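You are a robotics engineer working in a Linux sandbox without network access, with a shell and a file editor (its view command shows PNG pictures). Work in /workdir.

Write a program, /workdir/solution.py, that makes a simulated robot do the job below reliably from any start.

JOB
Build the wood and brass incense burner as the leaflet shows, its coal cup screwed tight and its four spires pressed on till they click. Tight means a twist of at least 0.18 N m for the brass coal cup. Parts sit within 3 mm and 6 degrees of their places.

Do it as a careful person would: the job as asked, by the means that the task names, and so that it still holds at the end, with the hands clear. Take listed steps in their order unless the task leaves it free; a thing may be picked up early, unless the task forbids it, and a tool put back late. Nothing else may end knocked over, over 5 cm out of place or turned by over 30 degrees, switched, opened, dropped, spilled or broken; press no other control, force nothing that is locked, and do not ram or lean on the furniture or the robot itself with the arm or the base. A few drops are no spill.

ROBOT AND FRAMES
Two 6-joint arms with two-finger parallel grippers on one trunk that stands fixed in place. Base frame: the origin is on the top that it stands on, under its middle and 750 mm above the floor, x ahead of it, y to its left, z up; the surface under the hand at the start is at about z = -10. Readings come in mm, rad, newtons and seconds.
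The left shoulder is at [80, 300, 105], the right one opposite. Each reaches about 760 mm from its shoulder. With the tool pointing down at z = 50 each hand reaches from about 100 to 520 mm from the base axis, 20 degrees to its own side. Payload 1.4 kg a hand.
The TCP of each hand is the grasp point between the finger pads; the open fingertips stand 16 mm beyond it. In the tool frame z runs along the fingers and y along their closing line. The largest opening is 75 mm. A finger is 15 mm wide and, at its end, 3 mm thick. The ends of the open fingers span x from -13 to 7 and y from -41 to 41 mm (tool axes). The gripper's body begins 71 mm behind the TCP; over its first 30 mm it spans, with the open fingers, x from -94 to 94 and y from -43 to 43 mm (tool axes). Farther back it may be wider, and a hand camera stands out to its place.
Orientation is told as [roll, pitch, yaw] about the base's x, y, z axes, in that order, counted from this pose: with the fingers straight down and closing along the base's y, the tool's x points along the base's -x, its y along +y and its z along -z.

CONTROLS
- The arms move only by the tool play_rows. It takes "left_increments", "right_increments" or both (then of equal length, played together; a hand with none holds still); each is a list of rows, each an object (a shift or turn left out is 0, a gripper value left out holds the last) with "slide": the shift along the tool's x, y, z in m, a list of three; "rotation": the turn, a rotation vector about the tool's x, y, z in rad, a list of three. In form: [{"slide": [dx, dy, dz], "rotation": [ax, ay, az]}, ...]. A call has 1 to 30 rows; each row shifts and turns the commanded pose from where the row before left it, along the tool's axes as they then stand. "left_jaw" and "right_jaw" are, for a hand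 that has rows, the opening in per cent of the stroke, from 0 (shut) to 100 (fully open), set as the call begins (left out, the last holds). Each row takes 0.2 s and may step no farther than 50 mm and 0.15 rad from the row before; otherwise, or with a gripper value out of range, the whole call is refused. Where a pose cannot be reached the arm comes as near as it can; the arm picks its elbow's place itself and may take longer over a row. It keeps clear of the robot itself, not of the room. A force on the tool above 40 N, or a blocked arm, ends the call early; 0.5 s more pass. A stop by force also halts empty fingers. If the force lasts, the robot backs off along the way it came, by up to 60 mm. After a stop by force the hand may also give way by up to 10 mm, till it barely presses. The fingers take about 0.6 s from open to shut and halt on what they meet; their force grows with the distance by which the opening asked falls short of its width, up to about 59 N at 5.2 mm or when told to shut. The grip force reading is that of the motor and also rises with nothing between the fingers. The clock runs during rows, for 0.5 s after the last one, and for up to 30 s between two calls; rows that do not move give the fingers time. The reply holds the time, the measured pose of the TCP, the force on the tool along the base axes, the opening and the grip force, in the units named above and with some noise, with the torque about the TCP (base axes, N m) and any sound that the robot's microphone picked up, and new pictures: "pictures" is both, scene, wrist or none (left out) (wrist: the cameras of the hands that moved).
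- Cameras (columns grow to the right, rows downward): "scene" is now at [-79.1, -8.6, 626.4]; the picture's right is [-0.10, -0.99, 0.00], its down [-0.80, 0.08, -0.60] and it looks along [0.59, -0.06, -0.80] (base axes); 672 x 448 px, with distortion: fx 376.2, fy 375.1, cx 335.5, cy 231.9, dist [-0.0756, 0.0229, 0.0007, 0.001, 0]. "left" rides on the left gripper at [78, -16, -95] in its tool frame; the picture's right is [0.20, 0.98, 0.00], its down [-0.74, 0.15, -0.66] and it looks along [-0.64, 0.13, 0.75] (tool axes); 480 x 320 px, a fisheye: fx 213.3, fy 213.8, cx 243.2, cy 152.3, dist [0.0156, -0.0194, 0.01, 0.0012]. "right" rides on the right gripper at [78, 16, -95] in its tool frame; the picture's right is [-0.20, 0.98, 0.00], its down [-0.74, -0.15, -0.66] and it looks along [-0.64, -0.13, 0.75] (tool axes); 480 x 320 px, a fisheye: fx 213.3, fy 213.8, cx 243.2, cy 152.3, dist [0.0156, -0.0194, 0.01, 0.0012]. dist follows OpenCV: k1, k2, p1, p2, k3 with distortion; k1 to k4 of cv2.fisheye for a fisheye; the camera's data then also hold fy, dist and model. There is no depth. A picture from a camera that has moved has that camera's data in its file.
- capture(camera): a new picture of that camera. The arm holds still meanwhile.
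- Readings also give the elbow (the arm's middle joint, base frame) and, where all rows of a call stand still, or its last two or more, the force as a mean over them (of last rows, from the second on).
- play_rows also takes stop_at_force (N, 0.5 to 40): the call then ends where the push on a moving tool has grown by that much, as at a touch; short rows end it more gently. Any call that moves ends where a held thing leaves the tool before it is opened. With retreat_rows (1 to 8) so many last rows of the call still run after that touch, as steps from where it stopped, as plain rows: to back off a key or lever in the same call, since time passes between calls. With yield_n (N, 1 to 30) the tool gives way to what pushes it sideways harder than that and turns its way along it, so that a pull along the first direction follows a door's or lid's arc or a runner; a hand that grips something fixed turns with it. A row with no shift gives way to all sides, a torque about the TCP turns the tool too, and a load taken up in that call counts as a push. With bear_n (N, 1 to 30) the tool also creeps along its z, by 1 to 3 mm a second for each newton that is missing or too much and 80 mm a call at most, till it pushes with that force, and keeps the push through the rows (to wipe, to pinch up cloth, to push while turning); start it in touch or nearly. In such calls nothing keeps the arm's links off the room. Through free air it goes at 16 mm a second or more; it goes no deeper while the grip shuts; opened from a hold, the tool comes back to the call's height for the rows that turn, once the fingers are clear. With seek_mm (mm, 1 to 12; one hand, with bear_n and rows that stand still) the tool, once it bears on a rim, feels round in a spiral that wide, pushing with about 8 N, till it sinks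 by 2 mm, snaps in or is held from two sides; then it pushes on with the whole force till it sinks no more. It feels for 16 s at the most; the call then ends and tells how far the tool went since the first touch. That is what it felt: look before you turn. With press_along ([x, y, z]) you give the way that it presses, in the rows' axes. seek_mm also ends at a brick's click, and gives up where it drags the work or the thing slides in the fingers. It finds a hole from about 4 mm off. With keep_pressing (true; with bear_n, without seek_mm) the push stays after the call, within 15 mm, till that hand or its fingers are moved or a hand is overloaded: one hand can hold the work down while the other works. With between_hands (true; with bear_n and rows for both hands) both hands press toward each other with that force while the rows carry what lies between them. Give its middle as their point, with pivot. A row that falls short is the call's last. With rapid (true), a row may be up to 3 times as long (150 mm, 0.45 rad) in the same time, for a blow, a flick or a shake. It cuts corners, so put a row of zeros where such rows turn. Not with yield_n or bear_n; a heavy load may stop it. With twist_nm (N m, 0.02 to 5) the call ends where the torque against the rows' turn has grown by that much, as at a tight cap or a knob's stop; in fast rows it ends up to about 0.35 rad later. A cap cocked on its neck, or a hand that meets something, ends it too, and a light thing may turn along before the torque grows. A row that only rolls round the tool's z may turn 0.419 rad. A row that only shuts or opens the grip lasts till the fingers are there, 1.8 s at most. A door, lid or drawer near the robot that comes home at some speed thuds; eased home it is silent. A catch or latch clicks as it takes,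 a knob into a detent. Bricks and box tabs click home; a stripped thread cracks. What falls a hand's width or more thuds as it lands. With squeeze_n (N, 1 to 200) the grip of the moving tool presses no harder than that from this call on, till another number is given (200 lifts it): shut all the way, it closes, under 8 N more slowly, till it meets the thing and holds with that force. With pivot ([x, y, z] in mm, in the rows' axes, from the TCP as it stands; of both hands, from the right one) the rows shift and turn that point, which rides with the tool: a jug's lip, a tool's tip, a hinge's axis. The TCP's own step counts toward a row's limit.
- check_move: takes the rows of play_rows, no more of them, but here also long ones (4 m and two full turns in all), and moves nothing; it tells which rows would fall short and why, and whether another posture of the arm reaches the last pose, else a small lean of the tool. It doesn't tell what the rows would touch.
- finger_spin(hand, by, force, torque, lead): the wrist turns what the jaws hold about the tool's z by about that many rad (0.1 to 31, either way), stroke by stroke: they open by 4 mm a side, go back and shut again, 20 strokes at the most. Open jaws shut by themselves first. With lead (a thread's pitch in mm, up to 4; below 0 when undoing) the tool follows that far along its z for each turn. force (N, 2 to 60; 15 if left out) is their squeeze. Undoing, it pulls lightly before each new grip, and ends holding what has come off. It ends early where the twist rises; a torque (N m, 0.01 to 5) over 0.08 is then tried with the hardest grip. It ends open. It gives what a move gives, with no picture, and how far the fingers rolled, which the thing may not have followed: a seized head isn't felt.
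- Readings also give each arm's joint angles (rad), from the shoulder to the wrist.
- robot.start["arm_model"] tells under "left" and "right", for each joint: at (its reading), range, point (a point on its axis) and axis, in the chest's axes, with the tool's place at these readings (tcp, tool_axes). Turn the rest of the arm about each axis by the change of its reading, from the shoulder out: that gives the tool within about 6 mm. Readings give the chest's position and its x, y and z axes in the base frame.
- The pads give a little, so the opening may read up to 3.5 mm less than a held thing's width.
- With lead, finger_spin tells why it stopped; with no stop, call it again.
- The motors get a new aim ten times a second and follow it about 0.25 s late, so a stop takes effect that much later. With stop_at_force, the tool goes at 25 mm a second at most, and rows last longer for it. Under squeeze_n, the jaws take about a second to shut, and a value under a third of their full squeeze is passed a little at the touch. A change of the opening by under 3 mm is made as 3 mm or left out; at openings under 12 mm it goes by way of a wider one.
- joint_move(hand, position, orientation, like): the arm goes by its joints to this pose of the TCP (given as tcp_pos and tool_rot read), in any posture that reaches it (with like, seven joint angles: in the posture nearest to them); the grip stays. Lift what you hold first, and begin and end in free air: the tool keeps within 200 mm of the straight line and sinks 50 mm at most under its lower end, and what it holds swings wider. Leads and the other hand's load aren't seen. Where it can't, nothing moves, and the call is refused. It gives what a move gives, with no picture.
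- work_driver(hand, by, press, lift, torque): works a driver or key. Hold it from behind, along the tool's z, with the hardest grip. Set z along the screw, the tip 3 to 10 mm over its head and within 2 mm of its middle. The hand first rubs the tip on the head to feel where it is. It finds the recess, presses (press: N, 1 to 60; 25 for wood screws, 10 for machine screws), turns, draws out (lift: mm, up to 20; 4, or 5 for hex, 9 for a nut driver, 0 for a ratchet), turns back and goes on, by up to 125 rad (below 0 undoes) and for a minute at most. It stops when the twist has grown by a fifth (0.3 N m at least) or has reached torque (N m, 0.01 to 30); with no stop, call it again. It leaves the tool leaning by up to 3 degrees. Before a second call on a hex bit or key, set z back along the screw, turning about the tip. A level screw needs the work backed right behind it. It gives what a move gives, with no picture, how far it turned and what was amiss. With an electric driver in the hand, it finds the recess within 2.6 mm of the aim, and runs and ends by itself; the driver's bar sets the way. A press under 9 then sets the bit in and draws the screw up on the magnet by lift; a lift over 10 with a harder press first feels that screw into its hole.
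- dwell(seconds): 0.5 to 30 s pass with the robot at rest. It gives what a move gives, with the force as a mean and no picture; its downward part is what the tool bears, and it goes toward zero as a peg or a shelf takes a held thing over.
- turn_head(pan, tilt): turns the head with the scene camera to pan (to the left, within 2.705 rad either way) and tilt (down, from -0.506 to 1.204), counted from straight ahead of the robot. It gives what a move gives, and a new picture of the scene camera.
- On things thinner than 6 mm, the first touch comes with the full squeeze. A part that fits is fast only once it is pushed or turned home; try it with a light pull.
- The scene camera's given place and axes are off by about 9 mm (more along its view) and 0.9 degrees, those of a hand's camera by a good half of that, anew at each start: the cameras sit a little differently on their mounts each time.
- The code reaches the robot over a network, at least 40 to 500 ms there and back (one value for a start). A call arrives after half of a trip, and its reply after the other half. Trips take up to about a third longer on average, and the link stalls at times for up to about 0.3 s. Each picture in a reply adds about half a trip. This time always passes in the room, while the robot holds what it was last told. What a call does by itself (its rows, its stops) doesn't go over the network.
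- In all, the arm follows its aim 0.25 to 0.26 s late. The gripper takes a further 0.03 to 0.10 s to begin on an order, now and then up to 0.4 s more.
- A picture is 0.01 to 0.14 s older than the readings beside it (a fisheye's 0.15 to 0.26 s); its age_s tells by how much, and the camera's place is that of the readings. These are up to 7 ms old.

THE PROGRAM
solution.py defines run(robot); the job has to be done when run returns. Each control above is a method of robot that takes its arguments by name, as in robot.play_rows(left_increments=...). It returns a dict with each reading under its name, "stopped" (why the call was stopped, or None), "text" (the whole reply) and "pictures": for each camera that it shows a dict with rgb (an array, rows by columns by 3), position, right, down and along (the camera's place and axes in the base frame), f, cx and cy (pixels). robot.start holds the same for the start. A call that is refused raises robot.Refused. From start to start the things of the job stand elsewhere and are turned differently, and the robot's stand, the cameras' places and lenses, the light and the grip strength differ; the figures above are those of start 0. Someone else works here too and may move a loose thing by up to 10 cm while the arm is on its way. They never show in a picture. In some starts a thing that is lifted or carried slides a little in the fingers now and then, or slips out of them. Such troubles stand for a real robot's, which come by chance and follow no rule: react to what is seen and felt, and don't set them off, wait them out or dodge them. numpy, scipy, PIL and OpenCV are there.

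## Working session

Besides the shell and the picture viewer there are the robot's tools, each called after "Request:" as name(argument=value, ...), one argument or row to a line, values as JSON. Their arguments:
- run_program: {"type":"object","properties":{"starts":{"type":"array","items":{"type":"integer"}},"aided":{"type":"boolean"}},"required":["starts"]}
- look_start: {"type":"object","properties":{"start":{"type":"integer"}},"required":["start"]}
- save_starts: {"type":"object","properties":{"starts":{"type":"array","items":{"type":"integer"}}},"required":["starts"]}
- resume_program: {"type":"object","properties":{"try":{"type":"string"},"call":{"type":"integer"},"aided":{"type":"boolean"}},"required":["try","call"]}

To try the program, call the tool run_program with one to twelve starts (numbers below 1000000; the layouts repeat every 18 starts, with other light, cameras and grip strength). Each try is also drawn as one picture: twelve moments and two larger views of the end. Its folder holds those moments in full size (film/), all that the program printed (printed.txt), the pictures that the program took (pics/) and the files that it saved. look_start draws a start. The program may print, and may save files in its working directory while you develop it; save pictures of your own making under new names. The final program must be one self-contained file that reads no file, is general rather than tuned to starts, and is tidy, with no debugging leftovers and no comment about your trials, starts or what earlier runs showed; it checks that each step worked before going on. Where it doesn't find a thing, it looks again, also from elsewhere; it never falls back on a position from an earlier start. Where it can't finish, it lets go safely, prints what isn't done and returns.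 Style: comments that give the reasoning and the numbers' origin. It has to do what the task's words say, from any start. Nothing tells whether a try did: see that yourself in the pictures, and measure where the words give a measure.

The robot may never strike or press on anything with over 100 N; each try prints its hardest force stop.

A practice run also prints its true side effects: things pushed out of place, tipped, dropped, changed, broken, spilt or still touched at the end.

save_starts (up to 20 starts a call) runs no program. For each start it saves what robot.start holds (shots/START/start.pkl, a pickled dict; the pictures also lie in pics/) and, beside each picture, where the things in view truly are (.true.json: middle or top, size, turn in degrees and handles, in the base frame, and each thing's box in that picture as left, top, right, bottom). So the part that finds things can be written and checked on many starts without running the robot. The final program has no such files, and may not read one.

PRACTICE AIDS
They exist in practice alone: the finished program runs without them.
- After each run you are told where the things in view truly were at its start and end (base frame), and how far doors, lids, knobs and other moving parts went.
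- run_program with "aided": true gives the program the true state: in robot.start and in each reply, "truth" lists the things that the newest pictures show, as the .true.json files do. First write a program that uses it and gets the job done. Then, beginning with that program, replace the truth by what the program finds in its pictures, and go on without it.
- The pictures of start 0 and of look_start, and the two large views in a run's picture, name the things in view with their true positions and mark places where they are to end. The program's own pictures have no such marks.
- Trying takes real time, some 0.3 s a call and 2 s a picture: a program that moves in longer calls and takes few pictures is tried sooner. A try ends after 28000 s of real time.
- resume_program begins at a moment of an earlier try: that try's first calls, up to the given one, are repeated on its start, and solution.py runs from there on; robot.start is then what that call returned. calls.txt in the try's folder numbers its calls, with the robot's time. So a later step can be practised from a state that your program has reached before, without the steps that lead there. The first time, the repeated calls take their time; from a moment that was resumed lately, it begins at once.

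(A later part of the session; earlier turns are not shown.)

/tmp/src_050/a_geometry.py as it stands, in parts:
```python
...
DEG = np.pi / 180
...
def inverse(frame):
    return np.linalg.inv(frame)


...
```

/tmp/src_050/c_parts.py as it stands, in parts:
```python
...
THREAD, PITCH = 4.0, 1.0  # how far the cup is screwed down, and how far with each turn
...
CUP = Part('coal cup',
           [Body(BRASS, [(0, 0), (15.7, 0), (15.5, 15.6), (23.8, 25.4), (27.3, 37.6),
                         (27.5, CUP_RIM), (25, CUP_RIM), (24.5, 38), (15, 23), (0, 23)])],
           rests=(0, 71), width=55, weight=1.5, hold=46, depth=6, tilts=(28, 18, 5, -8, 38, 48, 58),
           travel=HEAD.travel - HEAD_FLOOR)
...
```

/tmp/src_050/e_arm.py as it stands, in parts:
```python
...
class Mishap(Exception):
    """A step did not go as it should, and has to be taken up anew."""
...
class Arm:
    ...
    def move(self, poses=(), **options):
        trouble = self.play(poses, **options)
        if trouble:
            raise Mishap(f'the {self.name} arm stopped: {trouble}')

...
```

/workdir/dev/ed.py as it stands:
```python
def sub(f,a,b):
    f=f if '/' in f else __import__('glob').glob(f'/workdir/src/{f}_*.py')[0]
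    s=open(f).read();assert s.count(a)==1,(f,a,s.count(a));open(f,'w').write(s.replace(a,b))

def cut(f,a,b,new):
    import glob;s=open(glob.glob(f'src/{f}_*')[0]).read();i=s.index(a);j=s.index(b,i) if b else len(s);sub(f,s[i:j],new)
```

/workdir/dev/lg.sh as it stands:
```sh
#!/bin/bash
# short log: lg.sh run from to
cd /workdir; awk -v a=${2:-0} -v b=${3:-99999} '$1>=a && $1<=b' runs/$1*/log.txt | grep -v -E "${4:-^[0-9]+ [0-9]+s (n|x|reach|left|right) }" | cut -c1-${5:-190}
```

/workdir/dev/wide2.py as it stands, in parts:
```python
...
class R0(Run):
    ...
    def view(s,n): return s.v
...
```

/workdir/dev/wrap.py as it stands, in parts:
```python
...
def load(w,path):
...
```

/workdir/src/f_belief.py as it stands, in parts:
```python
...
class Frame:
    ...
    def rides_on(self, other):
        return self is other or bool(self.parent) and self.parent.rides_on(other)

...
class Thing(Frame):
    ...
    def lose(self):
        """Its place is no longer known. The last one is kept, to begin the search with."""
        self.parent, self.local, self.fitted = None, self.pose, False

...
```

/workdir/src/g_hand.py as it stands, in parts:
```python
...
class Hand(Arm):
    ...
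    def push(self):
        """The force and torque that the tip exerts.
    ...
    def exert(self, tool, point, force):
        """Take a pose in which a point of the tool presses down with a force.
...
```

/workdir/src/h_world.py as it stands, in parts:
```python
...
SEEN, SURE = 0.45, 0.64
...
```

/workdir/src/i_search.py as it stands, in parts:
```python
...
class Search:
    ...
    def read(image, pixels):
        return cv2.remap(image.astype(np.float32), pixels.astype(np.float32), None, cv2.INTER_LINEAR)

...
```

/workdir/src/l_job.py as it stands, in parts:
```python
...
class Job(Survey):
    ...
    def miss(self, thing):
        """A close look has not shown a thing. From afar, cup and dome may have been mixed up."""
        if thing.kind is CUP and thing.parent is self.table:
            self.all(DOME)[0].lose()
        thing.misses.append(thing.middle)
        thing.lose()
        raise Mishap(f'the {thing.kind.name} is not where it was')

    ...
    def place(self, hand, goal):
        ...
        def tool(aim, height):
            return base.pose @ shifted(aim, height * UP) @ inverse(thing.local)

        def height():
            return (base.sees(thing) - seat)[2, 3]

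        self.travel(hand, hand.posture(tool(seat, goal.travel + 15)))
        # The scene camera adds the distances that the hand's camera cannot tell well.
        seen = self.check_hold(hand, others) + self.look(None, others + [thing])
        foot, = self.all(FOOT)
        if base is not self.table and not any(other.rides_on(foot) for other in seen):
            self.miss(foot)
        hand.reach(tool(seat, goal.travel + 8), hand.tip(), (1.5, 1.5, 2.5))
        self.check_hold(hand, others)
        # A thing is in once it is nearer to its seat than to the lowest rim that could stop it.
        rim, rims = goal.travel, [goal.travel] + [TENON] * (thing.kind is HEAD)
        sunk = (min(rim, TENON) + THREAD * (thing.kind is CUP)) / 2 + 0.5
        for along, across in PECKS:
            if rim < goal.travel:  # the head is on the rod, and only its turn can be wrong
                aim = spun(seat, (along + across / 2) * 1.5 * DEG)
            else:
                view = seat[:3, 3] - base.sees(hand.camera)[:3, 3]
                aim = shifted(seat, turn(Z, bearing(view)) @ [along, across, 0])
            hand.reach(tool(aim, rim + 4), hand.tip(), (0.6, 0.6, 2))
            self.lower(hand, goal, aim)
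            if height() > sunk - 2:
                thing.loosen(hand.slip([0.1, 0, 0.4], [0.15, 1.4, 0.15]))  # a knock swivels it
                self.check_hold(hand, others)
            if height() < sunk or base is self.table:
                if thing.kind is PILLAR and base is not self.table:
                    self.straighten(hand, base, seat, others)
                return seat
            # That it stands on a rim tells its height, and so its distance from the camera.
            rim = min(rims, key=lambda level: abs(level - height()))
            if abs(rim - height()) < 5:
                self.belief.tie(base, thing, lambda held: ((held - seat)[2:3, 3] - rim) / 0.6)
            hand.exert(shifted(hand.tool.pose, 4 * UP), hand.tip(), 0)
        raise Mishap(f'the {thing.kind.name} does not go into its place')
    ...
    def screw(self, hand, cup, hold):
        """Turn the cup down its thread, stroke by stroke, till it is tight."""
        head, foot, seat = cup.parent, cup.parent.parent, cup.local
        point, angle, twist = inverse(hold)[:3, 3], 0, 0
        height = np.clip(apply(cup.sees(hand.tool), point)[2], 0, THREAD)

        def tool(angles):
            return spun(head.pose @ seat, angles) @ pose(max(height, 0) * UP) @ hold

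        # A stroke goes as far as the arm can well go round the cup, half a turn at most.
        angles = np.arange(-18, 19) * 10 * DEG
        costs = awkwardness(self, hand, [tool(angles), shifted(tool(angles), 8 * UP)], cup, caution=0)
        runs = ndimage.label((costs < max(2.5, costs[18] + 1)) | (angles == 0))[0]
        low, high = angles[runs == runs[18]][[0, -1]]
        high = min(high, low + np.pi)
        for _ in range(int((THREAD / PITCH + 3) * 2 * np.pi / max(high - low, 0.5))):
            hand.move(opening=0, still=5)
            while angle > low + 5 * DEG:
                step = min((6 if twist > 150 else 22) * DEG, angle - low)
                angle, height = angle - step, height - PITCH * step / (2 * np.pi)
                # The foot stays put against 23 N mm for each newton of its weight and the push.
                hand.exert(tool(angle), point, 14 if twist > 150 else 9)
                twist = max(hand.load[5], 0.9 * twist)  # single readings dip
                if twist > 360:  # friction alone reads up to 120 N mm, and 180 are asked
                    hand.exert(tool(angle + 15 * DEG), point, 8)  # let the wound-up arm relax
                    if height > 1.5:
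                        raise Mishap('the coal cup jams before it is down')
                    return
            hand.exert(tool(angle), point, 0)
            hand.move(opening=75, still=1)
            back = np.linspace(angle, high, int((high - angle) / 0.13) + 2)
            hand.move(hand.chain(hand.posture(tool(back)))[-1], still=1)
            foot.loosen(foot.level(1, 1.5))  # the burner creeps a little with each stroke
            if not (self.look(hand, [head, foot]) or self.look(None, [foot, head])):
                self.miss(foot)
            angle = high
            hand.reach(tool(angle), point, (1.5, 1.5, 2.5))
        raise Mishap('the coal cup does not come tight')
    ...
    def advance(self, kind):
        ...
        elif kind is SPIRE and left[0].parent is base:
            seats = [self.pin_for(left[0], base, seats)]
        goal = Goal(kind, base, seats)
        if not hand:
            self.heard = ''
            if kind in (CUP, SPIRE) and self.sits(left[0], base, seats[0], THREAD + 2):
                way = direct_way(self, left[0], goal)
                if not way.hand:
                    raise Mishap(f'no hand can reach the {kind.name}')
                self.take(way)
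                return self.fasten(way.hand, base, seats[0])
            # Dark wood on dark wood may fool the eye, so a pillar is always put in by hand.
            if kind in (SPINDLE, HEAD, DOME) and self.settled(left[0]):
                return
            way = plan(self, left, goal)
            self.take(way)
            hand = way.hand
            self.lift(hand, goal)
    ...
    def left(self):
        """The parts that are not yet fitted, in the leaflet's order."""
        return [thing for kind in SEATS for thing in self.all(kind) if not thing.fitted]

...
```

Request:
resume_program(
  try="059_start91",
  call=419,
  aided=true,
)

```text
start 91: the program ran to its end; ended at 682 s after 48 calls; force stops 0; side effects: none; picture: runs/061_start91/film.png
truly, at the start (base frame, mm): incense burner foot middle [307.0, -35.0, 74.0], turned 91.0 degrees; turned pillar middle [306.0, 137.0, 51.0], turned -78.0 degrees; turned pillar middle [317.0, 86.0, 51.0], turned -78.0 degrees; turned pillar middle [255.0, 126.0, 51.0], turned -78.0 degrees; turned pillar middle [266.0, 75.0, 51.0], turned -78.0 degrees; red middle spindle middle [104.0, 71.0, 31.0], turned 111.0 degrees; incense burner head middle [442.0, -320.0, 27.0], turned -3.0 degrees; pierced brass dome middle [493.0, -525.0, 24.0], turned -141.0 degrees; brass coal cup middle [266.0, -187.0, 26.0], turned -79.0 degrees; brass corner spire middle [454.0, -11.0, 6.0], turned 112.0 degrees; brass corner spire middle [445.0, 286.0, 6.0], turned 168.0 degrees; brass corner spire middle [412.0, 60.0, 6.0], turned 70.0 degrees; brass corner spire middle [476.0, 75.0, 6.0], turned 28.0 degrees; pillar holder middle [286.0, 106.0, 9.0], turned -78.0 degrees; leaflet middle [625.0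, 195.0, 131.0], turned -90.0 degrees; tin of brass polish middle [723.0, -473.0, 13.0], turned -75.0 degrees
truly, at the end (base frame, mm): incense burner foot middle [299.0, 12.0, 74.0], turned 51.0 degrees; turned pillar middle [295.0, 55.0, 84.0], turned -130.0 degrees; turned pillar middle [303.0, -30.0, 84.0], turned -115.0 degrees; turned pillar middle [257.0, 8.0, 84.0], turned -115.0 degrees; turned pillar middle [341.0, 16.0, 84.0], turned -160.0 degrees; incense burner head middle [299.0, 13.0, 144.0], turned -40.0 degrees; pierced brass dome middle [493.0, -525.0, 24.0], turned -141.0 degrees; brass coal cup middle [299.0, 12.0, 165.0], turned -158.0 degrees; brass corner spire middle [454.0, -11.0, 6.0], turned 112.0 degrees; brass corner spire middle [445.0, 286.0, 6.0], turned 168.0 degrees; brass corner spire middle [412.0, 60.0, 6.0], turned 70.0 degrees; brass corner spire middle [476.0, 75.0, 6.0], turned 28.0 degrees
30 -4 0/0:11,7 -2/0:37,40 -6/0:42,41 -10/0:25,43 -14/0:47,55 -17/0:57,65 -21/0:56,81 -24/-1:97,76 -26/-2:78,87 -28/-3:100,108 -29/-6:84,95 -29/-9:77,109 -29/-13:97,106 -29/-17:114,103 -29/-21:87,99 -30/-24:79,109 -30/-29:78,90 -30/-32:79,109 -30/-36:81,106 -30/-39:74,118 -31/-44:56,134 -31/-49:-2,118 -30/-54:45,126 | -30/-54:-15,-1 
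30 3 -31/-53:-20,-17 -31/-53:-54,-31 -31/-52:-64,-52 -30/-49:-78,-38 -30/-46:-69,-36 -31/-42:-71,-30 -31/-39:-55,-34 | -30/-39:-9,2 
FAILURE done
```

```bash
cd /workdir && cat src/f_belief.py src/h_world.py
```

```text
# --------------------------------------------------------------------------------------
# What is where. Arms and cameras are off by far more than the fits allow, so one Kalman
# filter estimates their errors together with the poses of all things.
# --------------------------------------------------------------------------------------

def variances(shifts, degrees):
    """The covariance of a small motion, from its standard deviations."""
    return np.diag(np.r_[np.ones(3) * shifts, np.ones(3) * degrees * DEG] ** 2)


def restated(spread, frame):
    """The covariance of a pose's small motion, restated for that of its parent."""
    return adjoint(frame) @ spread @ adjoint(frame).T


class Belief:
    """The joint covariance of the errors of all frames."""

    def __init__(self):
        self.frames, self.cov = [], np.zeros((0, 0))

    def add(self, frame, spread):
        self.frames.append(frame)
        self.cov = np.pad(self.cov, (0, len(spread)))
        frame.slot = slice(len(self.cov) - len(spread), len(self.cov))
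        self.cov[frame.slot, frame.slot] = spread

    def slopes(self, a, b):
        """The small motion of frame b, as seen from a, that each error gives."""
        return adjoint(inverse(b.pose)) @ (b.slopes() - a.slopes())

    def spread(self, a, b):
        slopes = self.slopes(a, b)
        return slopes @ self.cov @ slopes.T

    def chain(self, a, b):
        """The frames whose errors change the pose of b as seen from a."""
        slopes = self.slopes(a, b)
        return {frame for frame in self.frames if abs(slopes[:, frame.slot]).max() > 1e-6}

    def slack(self, frames):
        """What mishaps to these frames would add to the covariance."""
        return block_diag(*[frame.slack * (frame in frames) for frame in self.frames])

    def learn(self, a, b, found, after, noise):
        """Take in a fit of b's pose seen from a, which narrowed spread + noise down to after."""
        illusion = np.zeros(6)  # the share of the surprise that is put down to the fit itself
        for _ in range(3):  # the slopes change a little as the frames move
            slopes = self.slopes(a, b)
            before = slopes @ self.cov @ slopes.T + noise
            gain = self.cov @ slopes.T @ inverse(before)
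            surprise = motion(nudged(a.sees(b), illusion), found)
            illusion += noise @ inverse(before) @ surprise
            for frame in self.frames:
                frame.correct(gain[frame.slot] @ surprise)
        self.cov -= gain @ (before - after) @ gain.T
        self.cov = (self.cov + self.cov.T) / 2

    def tie(self, a, b, misses):
        """Take in that misses(b's pose seen from a), in standard deviations, are about zero."""
        values = np.array([misses(nudged(a.sees(b), step)) for step in 1e-5 * np.eye(7, 6)])
        slopes = (values[:6] - values[6]).T / 1e-5 @ self.slopes(a, b)
        gain = self.cov @ slopes.T @ inverse(slopes @ self.cov @ slopes.T + np.eye(len(slopes)))
        for frame in self.frames:
            frame.correct(-gain[frame.slot] @ values[6])
        self.cov -= gain @ slopes @ self.cov


class Frame:
    """An uncertain pose that rides on its parent, if it has one.

    Its slack is the covariance of a mishap that may have moved it unnoticed."""

    def __init__(self, belief, parent, local, spread):
        self.belief, self.parent, self.local, self.slack = belief, parent, local, 0 * spread
        belief.add(self, spread)

    @property
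    def pose(self):
        return self.parent.pose @ self.local if self.parent else self.local

    def rides_on(self, other):
        return self is other or bool(self.parent) and self.parent.rides_on(other)

    def sees(self, other):
        return inverse(self.pose) @ other.pose

    def own_slopes(self):
        return adjoint(self.pose)

    def slopes(self):
        """Its small motion about the base's origin for each error of the belief."""
        slopes = self.parent.slopes() if self.parent else np.zeros((6, len(self.belief.cov)))
        slopes[:, self.slot] = self.own_slopes()
        return slopes

    def correct(self, error):
        self.local = nudged(self.local, error)

    def loosen(self, spread):
        self.belief.cov[self.slot, self.slot] += spread

    def put(self, parent, local, spread):
        """Forget where it was."""
        self.parent, self.local = parent, local
        self.belief.cov[self.slot] = self.belief.cov[:, self.slot] = 0
        self.loosen(spread)

    def attach(self, parent):
        """From now on it rides on another frame, with all the doubt that lies between them."""
        change = np.eye(len(self.belief.cov))
        change[self.slot] = self.belief.slopes(parent, self)
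        self.belief.cov = change @ self.belief.cov @ change.T
        self.parent, self.local = parent, parent.sees(self)


class Linkage(Frame):
    """An arm's end on its stand. Each joint is off its reading by a fixed offset, by a sag
    that grows with the lever of the hand's weight, and by play that changes as it moves."""

    OFFSET = np.array([1.5, 1.5, 1.5, 2.5, 2.5, 2.5]) * DEG
    SAG = np.array([0.01, 0.6, 0.6, 1.0, 1.0, 0.01]) * DEG  # for 300 mm of lever
    PLAY = np.array([0.12, 0.12, 0.12, 0.22, 0.22, 0.22]) * DEG

    def __init__(self, belief, arm):
        self.arm, self.errors = arm, np.zeros((3, 6))
        self.angles = arm.solve(arm.read)
        stand = Frame(belief, None, pose(arm.base), variances(4, [1, 1, 0.01]))
        spread = np.diag(np.r_[self.OFFSET, self.SAG, self.PLAY] ** 2)
        super().__init__(belief, stand, shifted(arm.read, -arm.base), spread)
        self.slack = np.diag(np.r_[2 * self.PLAY, np.zeros(6), 2 * self.PLAY] ** 2)

    def levers(self, angles):
        *links, tool = self.arm.chain(angles)
        weight = apply(tool, [-44, 0, -120])  # the gripper's motor
        return np.stack([np.cross(link[..., :3, joint[0]], weight - link[..., :3, 3])[..., 2]
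                         for link, joint in zip(links, JOINTS)], -1) / 300

    def bend(self, angles):
        """What the joints truly stand at, beyond these readings."""
        offset, sag, play = self.errors
        return offset + sag * self.levers(angles) + play

    def own_slopes(self):
        joints = (adjoint(self.parent.pose @ pose(self.local[:3, 3]))
                  @ self.arm.jacobian(self.angles + self.bend(self.angles)))
        return np.hstack([joints, joints * self.levers(self.angles), joints])

    def correct(self, error):
        self.errors += error.reshape(3, 6)
        self.local = shifted(self.arm.chain(self.angles + self.bend(self.angles))[-1], -self.arm.base)

    def follow(self):
        """Take in the arm's new reading. The farther it went, the less is known of its play."""
        angles = self.arm.solve(self.arm.read)
        kept = np.exp(-norm(angles - self.angles) / 0.25)
        self.angles, cov = angles, self.belief.cov
        play = slice(self.slot.stop - 6, self.slot.stop)
        cov[play] *= kept
        cov[:, play] *= kept
        cov[play, play] += np.diag((1 - kept ** 2) * self.PLAY ** 2)
        self.errors[2] *= kept
        self.correct(np.zeros(18))


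class Thing(Frame):
    """A thing of some kind. It has no parent as long as its place is not known."""

    def __init__(self, belief, kind):
        super().__init__(belief, None, pose(), variances(1, 1))
        self.kind, self.fitted = kind, False
        self.upset = False  # whether it may lie in another way than the usual one
        self.misses = []  # the places where a close look did not show it

    @property
    def known(self):
        return self.parent.known if isinstance(self.parent, Thing) else bool(self.parent)

    @property
    def middle(self):
        return apply(self.pose, self.kind.body.middle)

    def level(self, shift, degrees, unevenness=0.01):
        """The covariance of its sliding and turning on a level face."""
        return restated(variances([shift, shift, unevenness], [unevenness, unevenness, degrees]),
                        inverse(self.pose) @ pose(self.middle))

    def missed(self, place):
        """How often a close look has not shown it near a place."""
        return sum(norm((place - at)[:2]) < 25 for at in self.misses)

    def lose(self):
        """Its place is no longer known. The last one is kept, to begin the search with."""
        self.parent, self.local, self.fitted = None, self.pose, False

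    def restate(self, change):
        """Take it to lie another way round, with the same doubts about its place."""
        slopes = np.eye(len(self.belief.cov))
        slopes[self.slot, self.slot] = adjoint(inverse(change))
        self.belief.cov = slopes @ self.belief.cov @ slopes.T
        self.local, self.slack = self.local @ change, restated(self.slack, inverse(change))


# --------------------------------------------------------------------------------------
# The table with all that is on it: looking at it, and keeping clear of it.
# --------------------------------------------------------------------------------------

# A thing counts as seen if the first share of its edges lies where it should: the shiny
# cup often shows no more. Chance and half-right fits stay under the second.
SEEN, SURE = 0.45, 0.64


class World:
    """The link to the robot, and all that is known of it and of the things."""

    def __init__(self, robot):
        self.robot, self.reply = robot, robot.start
        self.belief = Belief()
        # The top lies up to a centimetre under the base's origin.
        self.table = Frame(self.belief, None, pose(-5 * UP), variances([0.01, 0.01, 4], 0.01))
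        self.hands = [Hand(self, self.belief, 'left', 1), Hand(self, self.belief, 'right', -1)]
        self.neck = Frame(self.belief, None, pose(), variances(0, 0))
        self.eye = Frame(self.belief, self.neck, pose(), variances([6, 6, 12], 0.8))
        self.stock = [Thing(self.belief, kind) for kind in
                      [LEAFLET, FOOT, HEAD, HOLDER, TIN, CUP, DOME, SPINDLE] + [PILLAR, SPIRE] * 4]
        self.heard = ''
        self.setbacks, self.dice = 0, np.random.default_rng(0)
        self.daring = 0  # how much of the margin to the robot's own body is given up
        for hand in self.hands:
            self.see_fingers(hand, View(robot.start['pictures'][hand.name]))

    @property
    def things(self):
        return [thing for thing in self.stock if thing.known]

    def all(self, kind):
        return [thing for thing in self.stock if thing.kind is kind]

    def call(self, control, **arguments):
        try:
            self.reply = getattr(self.robot, control)(**arguments)
        except self.robot.Refused as refusal:
            raise Mishap(f'{control} was refused: {refusal}') from refusal
        self.heard += str(self.reply.get('heard') or '')
        for hand in self.hands:
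            hand.hear(self.reply)
            hand.linkage.follow()
        return self.reply

    def picture(self, hand=None):
        """A new picture from a hand's camera, or from the scene camera, and that camera."""
        name = hand.name if hand else 'scene'
        view = View(self.robot.capture(camera=name)['pictures'][name])
        if not hand:
            self.neck.local = view.given
        return view, hand.camera if hand else self.eye

    def see_fingers(self, hand, view):
        """The fingers' outline tells how the camera sits on its mount."""
        noise = variances(0.3, 0.2)
        fit = Fit(view, [(fingers(hand.opening, 3), hand.camera.sees(hand.tool))],
                  self.belief.spread(hand.camera, hand.tool) + noise)
        if fit.quality > SEEN:
            self.belief.learn(hand.camera, hand.tool, fit.frame, fit.spread, noise)

    def scene(self, camera, but=()):
        """All that a camera may have in view, in its frame."""
        eye = inverse(camera.pose)
        scene = [(thing.kind.shape, eye @ thing.pose) for thing in self.things if thing not in but]
        for hand in self.hands:
            middles, radii = hand.balls(hand.linkage.angles)
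            count = len(ARM_BALLS) if camera is hand.camera else None
            scene += [(fingers(hand.opening), eye @ hand.tool.pose),
                      (Shape([Balls(middles[:count], radii[:count])]), eye)]
        return scene

    def orient(self, view, camera, thing, changes, leeway):
        """If a thing fits the picture badly, try it in poses that are changed in these ways."""
        spread, scene = self.belief.spread(camera, thing) + leeway, self.scene(camera, [thing])

        def quality(change):
            return Fit(view, [(thing.kind.shape, camera.sees(thing) @ change)] + scene,
                       restated(spread, inverse(change))).quality

        present = quality(pose())
        if present < 0.8:
            best = max(changes, key=quality)
            if quality(best) > max(present + 0.1, 0.6):
                thing.loosen(leeway)
                thing.restate(best)

    def see(self, view, camera, thing):
        """Correct the belief by a thing's outline.

        Returns how well it fits, 0 if it is not there, or None if it is hidden."""
        if view.fisheye and thing.parent is self.table and lean(thing.pose) > 20 * DEG:
            # Which way a lying thing points is hard to tell from afar.
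            turns = inverse(thing.pose) @ about(thing.middle, turn(Z, SPINS)) @ thing.pose
            self.orient(view, camera, thing, turns, thing.level(5, 10))
        start = camera.sees(thing)
        # What a fit cannot know: the model's size is good to 0.3 per cent, which tells as distance.
        middle = thing.kind.body.middle
        noise = variances(0.15, 0.25)
        noise[:3, :3] += np.outer(*[0.003 * (inverse(start)[:3, 3] - middle)] * 2)
        noise = restated(noise, pose(middle))
        family = [thing] + [other for other in self.things if other.parent.rides_on(thing)]
        scene = [(each.kind.shape, camera.sees(each)) for each in family] + self.scene(camera, family)
        tight = self.belief.spread(camera, thing) + noise
        # What is fitted, or shown by other things in this picture to be in place, has not moved.
        doubted = (self.belief.chain(camera, thing) - view.confirmed
                   - {other for other in self.stock if other.fitted})
        slack, slopes = self.belief.slack(doubted), self.belief.slopes(camera, thing)
        fit, loose = (Fit(view, scene, spread, len(family))
                      for spread in (tight, tight + slopes @ slack @ slopes.T))
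        # More is asked of a close look that says that something has moved unnoticed, and of
        # one at a square thing, since that sets the arm's errors for all that follows.
        strict = SURE if view.fisheye and thing.kind is not CUP else SEEN
        square = thing.kind in (FOOT, HEAD, HOLDER)
        needed = strict if square else SEEN
        if (loose.quality > max(strict, fit.quality - 0.03)
                and len(loose.outline.points) > 100 * square  # a mere corner fits many places
                and loose.evidence(loose.prior) > loose.evidence(tight) + 5):
            fit = loose
        if fit.quality <= needed or fit.surprise() > 40:
            return 0 if fit.visible() else None
        self.belief.cov += slack * (fit is loose)
        self.belief.learn(camera, thing, fit.frame, fit.spread, noise)
        view.confirmed |= doubted | {thing}
        return fit.quality

    def see_all(self, view, camera, things):
        """How well each thing fits. Those that show most go first, for they mislead least."""
        def edges(thing):
            scene = [(thing.kind.shape, camera.sees(thing))] + self.scene(camera, [thing])
            return len(Outline(view, scene).points)

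        return {thing: self.see(view, camera, thing) for thing in sorted(things, key=edges)[::-1]}

    def look(self, hand, things):
        """Take a picture and look for these things in it. Returns those seen."""
        return [thing for thing, seen in self.see_all(*self.picture(hand), things).items() if seen]

    def around(self, place, reach):
        return [thing for thing in self.things if thing.kind not in (LEAFLET, TIN)
                and norm(thing.middle - place) < reach + thing.kind.body.extent]

    def gaps(self, points, but=()):
        """How far points are from the nearest thing."""
        gaps = np.full(points.shape[:-1], float(NEAR))
        for thing in self.things:
            if thing not in but:
                local = apply(inverse(thing.pose), points)
                for body in thing.kind.shape.bodies:
                    gaps = np.minimum(gaps, body.distance(local))
        return gaps

    def clearance(self, hand, postures, opening, but=(), skin=None):
        """How near the arm, and the skin of what it holds, come to anything in each posture."""
        middles, radii = hand.balls(postures, opening, skin)
        bulky = len(hand.cover)
        heights = middles[..., 2] - self.table.pose[2, 3]
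        # Fingers and load may all but touch the table.
        heights[..., bulky:] += 14 * (heights[..., bulky:] - radii[bulky:] + 1.5)
        gaps = np.minimum(heights, self.gaps(middles, but))
        other = self.hands[hand is self.hands[0]]
        for middle, radius in zip(*other.balls(PARKED)):
            gaps[..., :bulky] = np.minimum(gaps[..., :bulky],
                                           norm(middles[..., :bulky, :] - middle) - radius - 20)
        # The robot keeps some 8 mm off its own body, but only by its readings.
        return np.min([(gaps - radii).min(-1), hand.leeway(postures, opening) + self.daring,
                       hand.leeway(postures + hand.linkage.bend(postures), opening) + 8], 0)

    def stops(self, hand, end):
        """Postures by which a way may leave its end: over it, round about, and drawn in."""
        shifts = np.vstack([np.outer([40, 80, 130, 190, 260], UP),
                            self.dice.normal(UP, 0.8, (40, 3)) * np.linspace(20, 140, 40)[:, None]])
        raised = np.clip(hand.solve(shifted(hand.chain(end)[-1], shifts)),
                         np.minimum(end, LOWEST + 0.1), np.maximum(end, HIGHEST - 0.06))
        return np.vstack([raised, [end[0], -0.25, 1.4, 1.3, 0, 0], [end[0], *PARKED[1:]]])

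    def route(self, hand, goal, opening):
        """Postures that lead to a goal high over the things, by the shortest way that is clear."""
        ends = np.array([hand.solve(hand.command), goal])
        skin = apply(hand.held.local, hand.held.kind.skin) if hand.held else None
        places = hand.chain(ends)[-1][:, :3, 3]
        tight = self.clearance(hand, ends, opening, [hand.held], skin)

        def risk(postures):
            """The cost of coming within 30 mm of things, or within 110 mm of the table, where
            one may have been moved to. Less is asked near the way's ends."""
            tools = hand.chain(postures)[-1]
            offsets = tools[:, None, :3, 3] - places
            gaps = self.clearance(hand, postures, opening, [hand.held], skin)
            wish = np.minimum(30, (tight + 0.25 * norm(offsets)).min(1))
            low = apply(tools, [[0, 0, 16]] if skin is None else skin)[..., 2].min(1)
            sunk = np.minimum(110, 0.8 * norm(offsets[..., :2]).min(1)) - low
            return np.where(gaps < np.minimum(wish - 3, wish / 3), np.inf,
                            np.maximum(wish - gaps - 2, 0) / 4 + np.maximum(sunk, 0) / 20)

        stops = np.vstack([ends] + [self.stops(hand, end) for end in ends])
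        lengths, risks = norm(stops[:, None] - stops) + 0.15, risk(stops)
        # A leg is checked in full only once it is part of the way that seems best.
        costs, checked = lengths + np.maximum(risks[:, None], risks), set()
        while True:
            totals, onward = dijkstra(costs, indices=1, return_predecessors=True)
            if np.isinf(totals[0]):
                raise Mishap(f'there is no clear way for the {hand.name} arm')
            way = [0]
            while way[-1] != 1:
                way.append(onward[way[-1]])
            legs = set(zip(way, way[1:])) - checked
            if not legs:
                return stops[way[1:]]
            for a, b in legs:
                leg = np.linspace(stops[a], stops[b], int(lengths[a, b] / 0.035))
                costs[a, b] = costs[b, a] = lengths[a, b] + risk(leg).max()
            checked |= legs

    def travel(self, hand, goal, opening=None):
        """Go to a posture through free air, with the other arm out of the way."""
        other = self.hands[hand is self.hands[0]]
        if goal is not PARKED:
            self.park(other)
        for _ in range(3):
            way = self.route(hand, goal, max(hand.opening, opening or 0))
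            trouble = hand.play(hand.sweep(way, *((30, 0.11) if hand.held else ())), opening, 1)
            if not trouble:
                return hand.anchor()
            if self.reply['stopped']:  # a row that merely fell short is worth another try
                break
        raise Mishap(f'the {hand.name} arm stopped: {trouble}')

    def park(self, hand):
        if not hand.parked():
            self.travel(hand, PARKED)
```

```bash
cd /workdir && cat src/k_survey.py; dev/lg.sh 059_start98 455 520 'reach|    n |    x ' 170
```

```text
# --------------------------------------------------------------------------------------
# Looking round for the things, at the start and whenever one is not where it was.
# --------------------------------------------------------------------------------------

PANS = (0, 0.75, -0.75)  # with a tilt of 0.95 rad these views cover all that the arms reach
TOUR = [(250, 0)] + [(x, y * side) for side in (1, -1) for x, y in
                     ((450, 130), (250, 280), (430, 450), (220, 560), (0, 520), (80, 130))]
# A pillar that has hopped in its socket may stick there on the end of its tenon, leaning.
WEDGED = np.concatenate([pose((TENON - 3) * UP, turn(Z, SPINS[::step]) @ turn(Y, tilt * DEG))
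                         for tilt, step in ((11, 3), (21, 2))])


class Survey(World):

    def vacant(self, thing, base, seats):
        """The seats on a base that no other thing of the same kind has taken."""
        taken = [base.sees(other)[:2, 3] for other in self.all(thing.kind)
                 if other.parent is base and other is not thing]
        return [seat for seat in seats if all(norm(seat[:2, 3] - place) > 15 for place in taken)]

    def seat(self, thing, base, seat):
        thing.put(base, seat, variances([0.4, 0.4, 1], 0.3 if thing.kind is PILLAR else 1))
        thing.slack = variances(2, 3)

    def scan(self, hand=None):
        """Take a picture, and look in it for the things whose places are not known."""
        view, camera = self.picture(hand)
        self.see_all(view, camera, self.around(camera.pose[:3, 3], 300 if hand else np.inf))
        leaflet, = self.all(LEAFLET)
        if not hand and not leaflet.known:
            Search(self, view, camera).find_leaflet(leaflet)
        Search(self, view, camera).find_parts()
        for thing in self.stock:
            if hand and thing.kind in SEATS and not thing.parent:
                self.try_seats(view, camera, thing)

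    def try_seats(self, view, camera, thing):
        """What has got away from the fingers may have dropped into a seat."""
        for kind, seats in [SEATS[thing.kind]] + [(HOLDER, HOLDER_SEATS)] * (thing.kind is PILLAR):
            base, = self.all(kind)
            for seat in self.vacant(thing, base, seats) if base in view.confirmed else ():
                last = thing.local
                self.seat(thing, base, seat)
                if thing.kind is PILLAR:
                    self.orient(view, camera, thing, WEDGED, variances([1, 1, 2], 4))
                if (self.see(view, camera, thing) or 0) > 0.6 + 0.05 * thing.missed(thing.middle):
                    return
                thing.parent, thing.local = None, last

    def face(self, pan):
        self.call('turn_head', pan=float(pan), tilt=0.95)

    def hover(self, place, hands=None):
        """Bring a free hand's camera to some 270 mm from a place. Returns that hand."""
        choices = []
        for hand, tilt in itertools.product(hands or self.hands, (-35, -15, 5, 22, 40)):
            tools = (pose(place, turn(Z, SPINS)) @ grip(0 * UP, 0, tilt)
                     @ pose(1.2 * hand.camera.local[:3, 3]))
            costs = awkwardness(self, hand, [tools], None) + (np.inf if hand.held else 0)
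            choices.append(Way(costs.min() + max(tilt, 0) / 20, hand=hand, tool=tools[costs.argmin()]))
        best = cheapest(choices)
        if np.isinf(best.cost):
            raise Mishap('no hand can look there')
        self.travel(best.hand, best.hand.posture(best.tool), 75)
        return best.hand

    def close_views(self, thing):
        """Go through the views nearest at hand, each time giving the hand whose camera has it,
        or None for the scene camera."""
        yield from [hand for hand in self.hands if not hand.parked()] + [None]
        if thing.pose[:2, 3].any():  # it has been seen before: under that place, and on the burner
            burner = [other.middle for other in self.things if other.rides_on(*self.all(FOOT))]
            for place in [thing.middle * [1, 1, 0] + 60 * UP] + sorted(burner, key=UP.dot)[-1:]:
                with contextlib.suppress(Mishap):
                    yield self.hover(place)

    def wide_views(self):
        """Likewise through views of the whole table."""
        for hand in self.hands:
            self.park(hand)
        for pan in PANS:
            yield self.face(pan)
        for hand, swivel in itertools.product(self.hands, (1.0, -0.7)):  # parked arms hide a strip
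            with contextlib.suppress(Mishap):
                self.travel(hand, PARKED + swivel * hand.side * np.eye(6)[0])
                yield self.face(PANS[hand.side])
        for x, y in TOUR:
            with contextlib.suppress(Mishap):
                yield self.hover([x, y, 60])

    def find(self, thing):
        """Look from more and more places till a thing is found, then face the burner again."""
        if thing.known:
            return
        for _ in range(2):
            for hand in itertools.chain(self.close_views(thing), self.wide_views()):
                self.scan(hand)
                if thing.known:
                    return self.face(bearing(self.all(FOOT)[0].middle - self.eye.pose[:3, 3]))
            # It may have been knocked over, or taken for another part: all those are sought anew.
            thing.upset = True
            for other in self.stock:
                if other.parent is self.table and other.kind in SEATS:
                    other.lose()
        raise Failure(f'the {thing.kind.name} cannot be found')

    def take_stock(self):
        for hand in self.hands:
            # Nothing is known yet. Rearing at the shoulder takes a hand up and no farther out.
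            hand.play(hand.sweep([hand.solve(hand.command) + [0, -0.5, 0.1, 0, 0, 0]]))
            self.park(hand)
        (leaflet,), (holder,), (foot,) = map(self.all, (LEAFLET, HOLDER, FOOT))
        for pillar, seat in zip(self.all(PILLAR), HOLDER_SEATS):
            self.seat(pillar, holder, seat)  # each is looked at closely before it is taken
        for pan in PANS:
            if not leaflet.known:
                self.face(pan)
                Search(self, *self.picture()).find_leaflet(leaflet)
        for pan in PANS:
            if len(self.things) < len(self.stock):
                self.face(pan)
                Search(self, *self.picture()).find_parts()
        self.face(bearing(foot.middle - self.eye.pose[:3, 3]))
        # A hand may be 30 mm off its readings. It learns that from on high, over a large thing.
        for hand in self.hands:
            for thing in self.all(FOOT) + self.all(HEAD) + self.all(HOLDER):
                with contextlib.suppress(Mishap):
                    if thing.known and self.look(self.hover(thing.middle + 90 * UP, [hand]), [thing]):
                        break


465 725s   pic91 l: head+85(0.3,-0.1)
469 733s TRUE pill(452,-194,84 y-161 t0) pill(393,-183,84 y-87 t0) head(428,-159,144 y-11 t0) cup(428,-159,165 y80 t0)
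470 734s TRUE foot(433,-155,73 y-19 t0) pill(395,-173,84 y-96 t0) pill(472,-137,84 y-155 t0) pill(415,-117,84 y-78 t0) spin(433,-156,84 y-67 t0) head(433,-155,144 y-20 t0
475 742s   pic92 l: head-17 cup+48(5.9,-1.9)
475 742s ADVANCE spire
475 742s plan spire0 left 1.2 None 0.44
478 750s   pic93 l: spire0+86(1.0,0.2) spire1+89(0.3,0.3)
480 752s   pic94 l: spire0+90(0.9,0.4) spire1+89(0.1,0.2)
482 753s   pic95 l: spire0+79(0.6,-0.2) spire1+88(0.2,0.2)
483 757s grasp left spire0 tilt 90.23 push [-0.2 -0.5 -2.9] tz -23 0 F [ 1.3 -1. -1.8] w 14.0
485 759s   pic96 l: spire0+88(0.2,-0.2)
485 759s place left spire0 
486 767s TRUE spir(370,260,440 y169 t4)
487 772s TRUE spir(385,-91,204 y124 t0)
489 773s   pic97 l: head-15 spire0-23 cup-2
490 773s   pic98 s: head-28 foot-36 cup+62(0.2,-0.1)
492 775s   pic99 l: head-14 spire0-23
499 781s lower off [ 0.2 -0.2 12. ] [0.2 0.1 0. ] push [-0.6 0.4 0.4] tz 11 20 F [-1. -0.3 0.5] w 14.0 sd [1.9 3.7 2.2 0.6 1. 3.3]
500 782s n off [ 0.6 -0.4 13.8] [ 0.2 -0.4 0. ] push [-0.2 0. 0.2] tz -20 0 F [-1.1 -0. 0.4] w 14.0
501 784s n off [-0.1 0.6 12.5] [ 0.1 -0.4 0.1] push [-0.2 -0.1 -0.1] tz -2 10 F [ 0.4 -0.8 -1.6] w 14.0
502 785s n off [ 0.1 -1.8 11.5] [-0.2 -0.2 -0.4] push [ 0.2 -0.2 -0.3] tz 3 -40 F [-0. -1.5 -0.8] w 14.0
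503 786s n off [-0.3 0.1 9.6] [0. 0.2 0.1] push [ 0.8 -0.9 -0.3] tz -33 10 F [-0.9 0.6 -1. ] w 14.0
504 787s n off [0.5 0.3 7.7] [-0.1 -0.1 0.2] push [ 0.5 -0.4 -0.2] tz -82 0 F [ 0.5 0.4 -0.3] w 14.0
505 788s n off [-0.2 -0.1 5.5] [-0.1 -0.1 0.1] push [ 0.7 -0.4 -0.3] tz -120 0 F [-0. -0.4 -0.6] w 14.0
506 789s n off [-0.2 -0.6 2.4] [-0.1 0.3 -0.3] push [ 0.8 -0.7 -0.2] tz -37 -40 F [ 0.7 -0.2 -0.9] w 14.0
507 791s n off [-0.2 -1.7 -1.1] [ 0.2 0.3 -0.3] push [ 0.5 -0.5 -0.1] tz -0 -80 F [ 0.9 -0.5 -0.6] w 14.0
508 792s n off [-0.9 -0.3 -5.4] [ 0.1 -0. 0.1] push [ 0.4 -0.7 -0.3] tz 24 10 F [-0. 0.3 -0.5] w 14.0
509 793s n off [ 0.1 0.5 -7.6] [ 0. -0.3 0.1] push [-0.4 0.2 -0.3] tz 51 30 F [ 0.9 -0.2 -1.8] w 14.0
509 793s lowered None off [ 0.1 0.5 -7.6] [ 0. -0.3 0.1] push [-0.4 0.2 -0.3] tz 51 30 F [ 0.9 -0.2 -1.8] w 14.0
510 794s !! {'heard': 'thud'}
510 794s TRUE spir(292,-77,6 y-130 t90)
512 796s   pic100 l: head-15 spire0-2 cup-17
513 796s   pic101 s: foot+94(2.7,2.1) head+87(0.6,0.1) cup+72(0.3,0.1)
513 796s ADVANCE spire
513 796s sits spire0 True [-0.9 0.9 -7.5] 0.38
513 796s DISENGAGE
514 800s ADVANCE spire
514 800s sits spire0 True [-0.9 0.9 -7.5] 0.38
514 800s DISENGAGE
515 804s ADVANCE spire
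515 804s sits spire0 True [-0.9 0.9 -7.5] 0.38
515 804s DISENGAGE
516 807s ADVANCE spire
516 807s sits spire0 True [-0.9 0.9 -7.5] 0.38
516 807s DISENGAGE
517 810s ADVANCE spire
517 810s sits spire0 True [-0.9 0.9 -7.5] 0.38
517 810s DISENGAGE
518 812s ADVANCE spire
518 812s sits spire0 True [-0.9 0.9 -7.5] 0.38
518 812s DISENGAGE
519 815s ADVANCE spire
519 815s sits spire0 True [-0.9 0.9 -7.5] 0.38
519 815s DISENGAGE
520 818s ADVANCE spire
520 818s sits spire0 True [-0.9 0.9 -7.5] 0.38
520 818s DISENGAGE
```

```bash
cd /workdir && cp -r src /tmp/src_061 && python3 - <<'E'
exec(open('dev/ed.py').read())
sub('l',"point, angle, twist = inverse(hold)[:3, 3], 0, 0","point, angle, twists = inverse(hold)[:3, 3], 0, [0, 0, 0]")
cut('l',"                step = min((6 if twist > 150","            hand.move(opening=75, still=1)","""                step = min((5 if max(twists) > 150 else 18) * DEG, angle - low)
                angle, height = angle - step, height - PITCH * step / (2 * np.pi)
                # The foot stays put against 23 N mm for each newton of its weight and the push.
                hand.exert(tool(angle), point, min(10 + max(twists) / 25, 28))
                # Friction alone reads up to 150 N mm, and single readings are 200 off either
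                # way. A mean of 500 leaves about twice the 180 that are asked.
                twists = twists[1:] + [hand.load[5]]
                if np.mean(twists) > 500:
                    hand.exert(hand.tool.pose, point, 8)  # the twist is eased before the push
                    if height > 1.5:
                        raise Mishap('the coal cup jams before it is down')
                    return
            hand.exert(hand.tool.pose, point, 0)
""")
sub('l',"""        if base is not self.table and not any(other.rides_on(foot) for other in seen):
            self.miss(foot)
""","""        if base is not self.table and not any(  # the cup does not tell how the burner is turned
                other.rides_on(foot) and other.kind is not CUP for other in seen):
            self.miss(foot)
""")
sub('l',"""            if height() < sunk or base is self.table:
""","""            if height() < -5 and base is not self.table:  # there is nothing under it
                self.miss(foot)
            if height() < sunk or base is self.table:
""")
sub('l',"""                    raise Mishap(f'no hand can reach the {kind.name}')
""","""                    left[0].lose()
                    raise Mishap(f'no hand can reach the {kind.name}')
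""")
sub('h',"strict = SURE if view.fisheye and thing.kind is not CUP else SEEN","strict = SURE if view.fisheye and (thing.kind is not CUP or thing.fitted) else SEEN")
E
cat dev/ed.py; sed -n '/def screw/,/def press/p' src/l_job.py | sed -n 15,40p; dev/lg.sh 059_start102 560 632 'reach|    n |    x ' 150
```

```text
def sub(f,a,b):
    f=f if '/' in f else __import__('glob').glob(f'/workdir/src/{f}_*.py')[0]
    s=open(f).read();assert s.count(a)==1,(f,a,s.count(a));open(f,'w').write(s.replace(a,b))

def cut(f,a,b,new):
    import glob;s=open(glob.glob(f'src/{f}_*')[0]).read();i=s.index(a);j=s.index(b,i) if b else len(s);sub(f,s[i:j],new)
        high = min(high, low + np.pi)
        for _ in range(int((THREAD / PITCH + 3) * 2 * np.pi / max(high - low, 0.5))):
            hand.move(opening=0, still=5)
            while angle > low + 5 * DEG:
                step = min((5 if max(twists) > 150 else 18) * DEG, angle - low)
                angle, height = angle - step, height - PITCH * step / (2 * np.pi)
                # The foot stays put against 23 N mm for each newton of its weight and the push.
                hand.exert(tool(angle), point, min(10 + max(twists) / 25, 28))
                # Friction alone reads up to 150 N mm, and single readings are 200 off either
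                # way. A mean of 500 leaves about twice the 180 that are asked.
                twists = twists[1:] + [hand.load[5]]
                if np.mean(twists) > 500:
                    hand.exert(hand.tool.pose, point, 8)  # the twist is eased before the push
                    if height > 1.5:
                        raise Mishap('the coal cup jams before it is down')
                    return
            hand.exert(hand.tool.pose, point, 0)
            hand.move(opening=75, still=1)
            back = np.linspace(angle, high, int((high - angle) / 0.13) + 2)
            hand.move(hand.chain(hand.posture(tool(back)))[-1], still=1)
            foot.loosen(foot.level(1, 1.5))  # the burner creeps a little with each stroke
            if not (self.look(hand, [head, foot]) or self.look(None, [foot, head])):
                self.miss(foot)
            angle = high
            hand.reach(tool(angle), point, (1.5, 1.5, 2.5))
        raise Mishap('the coal cup does not come tight')
561 866s   pic122 r: head+94(0.5,0.1) cup+74(0.1,0.1) spire2+78(0.2,-0.1) spire0+77(0.4,0.1) pilla1+88(0.2,0.1) foot+100(0.0,0.0)
563 869s   pic123 r: head+89(0.3,-0.1) cup+71(0.1,-0.1) spire0+87(0.2,0.0) spire2+82(0.2,-0.1) pilla1+90(0.1,0.0) foot+95(0.0,-0.0)
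564 872s grasp right spire2 tilt 29.79 push [ 0.3 0.1 -0.9] tz 14 50 F [ 0.6 0.1 -1.1] w 13.7
565 874s x (4,) off [0.8 0.4 0.4] [ 0.1 -0.2 0.1] push [-0.1 -0.1 -4.1] tz -6 30 F [-1.3 -1.5 -5.9] w 13.7
566 875s x (7,) off [ 0.5 1.1 -0.7] [ 0.1 -0. 0.1] push [-0.2 -0.3 -6.6] tz 5 10 F [ 1. 1.6 -6.1] w 13.7
567 876s x (10,) off [-0.6 1.7 -0.9] [0.3 0.3 0.2] push [ 0. -0.3 -9.8] tz 9 -60 F [ 0.2 -0.5 -8. ] w 13.7
568 878s x (13,) off [-1.8 0.6 -2.1] [ 0.3 0.6 -0.1] push [ -0.1 -0.3 -12.4] tz 36 -40 F [ 0.5 -0.6 -12. ] w 13.7
569 879s x (16,) off [-2.5 2.2 -2.4] [0.3 0.7 0.1] push [ 0.1 -0.4 -15.5] tz 46 50 F [ -1.4 -1.4 -17.1] w 13.7
570 880s x (19,) off [-2.5 1.4 -4.4] [0.3 1.2 0.1] push [ -0.5 -0.5 -17.5] tz 13 30 F [ 0.4 0.7 -18.6] w 13.7
571 881s x (22,) off [-3.9 1.2 -7.7] [0.2 1.9 0.1] push [ -1.2 -0.8 -19.1] tz 14 -30 F [ -0.2 -0.6 -19.8] w 13.7
572 883s x (25,) off [-4.3 1.4 -8.6] [0.2 2.1 0.1] push [ -1.4 -0.9 -21.8] tz 22 -40 F [ -1.2 -1.5 -22.1] w 13.7
573 884s !! {'heard': 'snap'}
573 884s x (28,) off [-4.6 1.6 -9.9] [0.4 2.3 0.1] push [ -1.8 -1.1 -24.3] tz 22 -50 F [ -0.9 -1. -24.4] w 13.7
574 888s x (2,) off [ 0.7 -0.1 -0.3] [ 0. 0.3 -0.2] push [-0.1 -0.1 -1.7] tz 26 -20 F [-0.7 -0.4 -2.9] w 13.7
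577 892s   pic124 r: head+94(0.5,-0.2) cup+77(0.0,0.0) spire0+89(0.2,0.0) spire2+89(0.4,0.1) pilla1+83(0.1,0.1) foot+98(0.1,0.0)
577 892s ADVANCE spire
577 892s plan spire1 right 7.41 [393.5 105. 7.3] 0.75
580 899s   pic125 r: foot+92(1.0,-0.0) pilla0+66(0.2,0.1) spire1+97(1.0,-0.3) head+93(0.1,-0.1)
582 902s   pic126 r: foot+96(0.5,-0.3) pilla0+73(0.2,0.2) spire1+95(0.3,-0.1)
584 904s   pic127 r: foot+94(0.3,-0.2) pilla0+76(0.1,0.0) spire1+79(0.1,-0.0)
585 908s grasp right spire1 tilt 87.31 push [-0.1 0.2 -1. ] tz -19 30 F [-0.5 -0.2 -1.5] w 32.2
587 910s   pic128 r: spire1-24
587 910s place right spire1 table
587 910s DISENGAGE
589 912s   pic129 r: spire1-24
589 912s ADVANCE spire
589 912s place right spire1 
589 912s DISENGAGE
591 914s   pic130 r: spire1-24
591 914s ADVANCE spire
591 914s place right spire1 table
592 922s TRUE spir(500,-167,184 y-154 t83)
593 925s TRUE spir(447,-135,22 y-47 t92)
595 926s   pic131 r: foot+89(1.2,1.4) pilla0+94(0.3,-0.5) spire1-22
596 926s   pic132 s: foot+88(0.4,0.2)
598 928s   pic133 r: foot+89(0.3,-0.1) pilla0+91(0.1,-0.3) spire1-24
604 934s lower off [-9.2 0.2 -0.2] [-0. -0. 0.1] push [-0. -0.1 0.9] tz -21 20 F [0.5 0.7 0.4] w 32.2 sd [1.1 3.4 2.3 2.1 2. 1.3]
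605 936s n off [-8.8 0.7 0.3] [-0. -0.1 0.1] push [-0. -0.1 0.1] tz -22 20 F [-1.3 0.1 0.2] w 32.2
606 937s n off [-5.9 -1.4 -1. ] [-0.2 0.2 -0.2] push [ 0.1 -0.1 0.2] tz -47 -20 F [ 0.4 1.1 -1. ] w 32.2
607 938s n off [-5.8 -0.8 0.6] [ 0.4 -0.2 -0. ] push [ 0.1 0.1 -0.8] tz 5 -10 F [ 0.8 -0.2 0.5] w 32.2
608 939s n off [-4.2 1.3 0.8] [ 0.3 -0.1 0.2] push [ 0. 0.1 -1.1] tz 41 30 F [ 0.1 -0.2 0.4] w 32.2
609 940s n off [-1.8 0.5 -0.3] [-0.1 0.1 0.1] push [ 0. -0. -1.2] tz 19 -20 F [-0.2 -0.1 0.8] w 32.2
610 942s n off [ 0.2 -0. 0.1] [-0.1 0.1 0. ] push [ 0. 0.1 -1.6] tz -16 20 F [-1.6 -1.4 -2.2] w 32.2
611 943s n off [ 0.4 0.1 -0.1] [-0.2 -0.2 -0.1] push [ 0.1 0.2 -2.7] tz -22 20 F [-2.8 -0.2 -5. ] w 32.2
612 944s n off [ 0.6 -0.2 0.6] [-0. -0.2 0.1] push [ 0.1 0.3 -3.7] tz -28 -10 F [-2. -1.2 -4.9] w 32.2
612 944s lowered None off [ 0.6 -0.2 0.6] [-0. -0.2 0.1] push [ 0.1 0.3 -3.7] tz -28 -10 F [-2. -1.2 -4.9] w 32.2
613 945s TRUE spir(445,-132,1 y-38 t92)
616 949s   pic134 r: foot+92(1.1,-0.5) pilla0+91(0.2,-0.4) spire1+96(4.8,-0.0)
616 949s ADVANCE spire
616 949s plan spire1 right 8.07 [410. 121.5 7.3] 0.76
619 952s   pic135 r: foot+95(0.3,-0.1) head+78(0.2,-0.2) pilla0+93(0.1,-0.1) pilla1-0 spire1+100(0.3,-0.2)
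621 955s   pic136 r: foot+93(0.5,0.7) pilla0+88(0.2,-0.0) spire1+98(0.7,-0.3) head+71(0.1,0.0)
623 957s   pic137 r: foot+95(0.5,0.1) pilla0+88(0.2,0.1) spire1+100(0.5,-0.4)
624 960s grasp right spire1 tilt 83.93 push [ 0.2 0.2 -1.4] tz -23 20 F [ 0.6 -0.1 -0.4] w 32.2
626 962s   pic138 r: spire1-20
626 962s place right spire1 table
626 962s DISENGAGE
628 964s   pic139 r: spire1-16
628 964s ADVANCE spire
628 964s place right spire1 
628 964s DISENGAGE
630 966s   pic140 r: spire1-16
630 966s ADVANCE spire
630 966s place right spire1 table
631 975s TRUE spir(198,-156,211 y-137 t78)
632 980s TRUE spir(201,-173,23 y111 t96)
```

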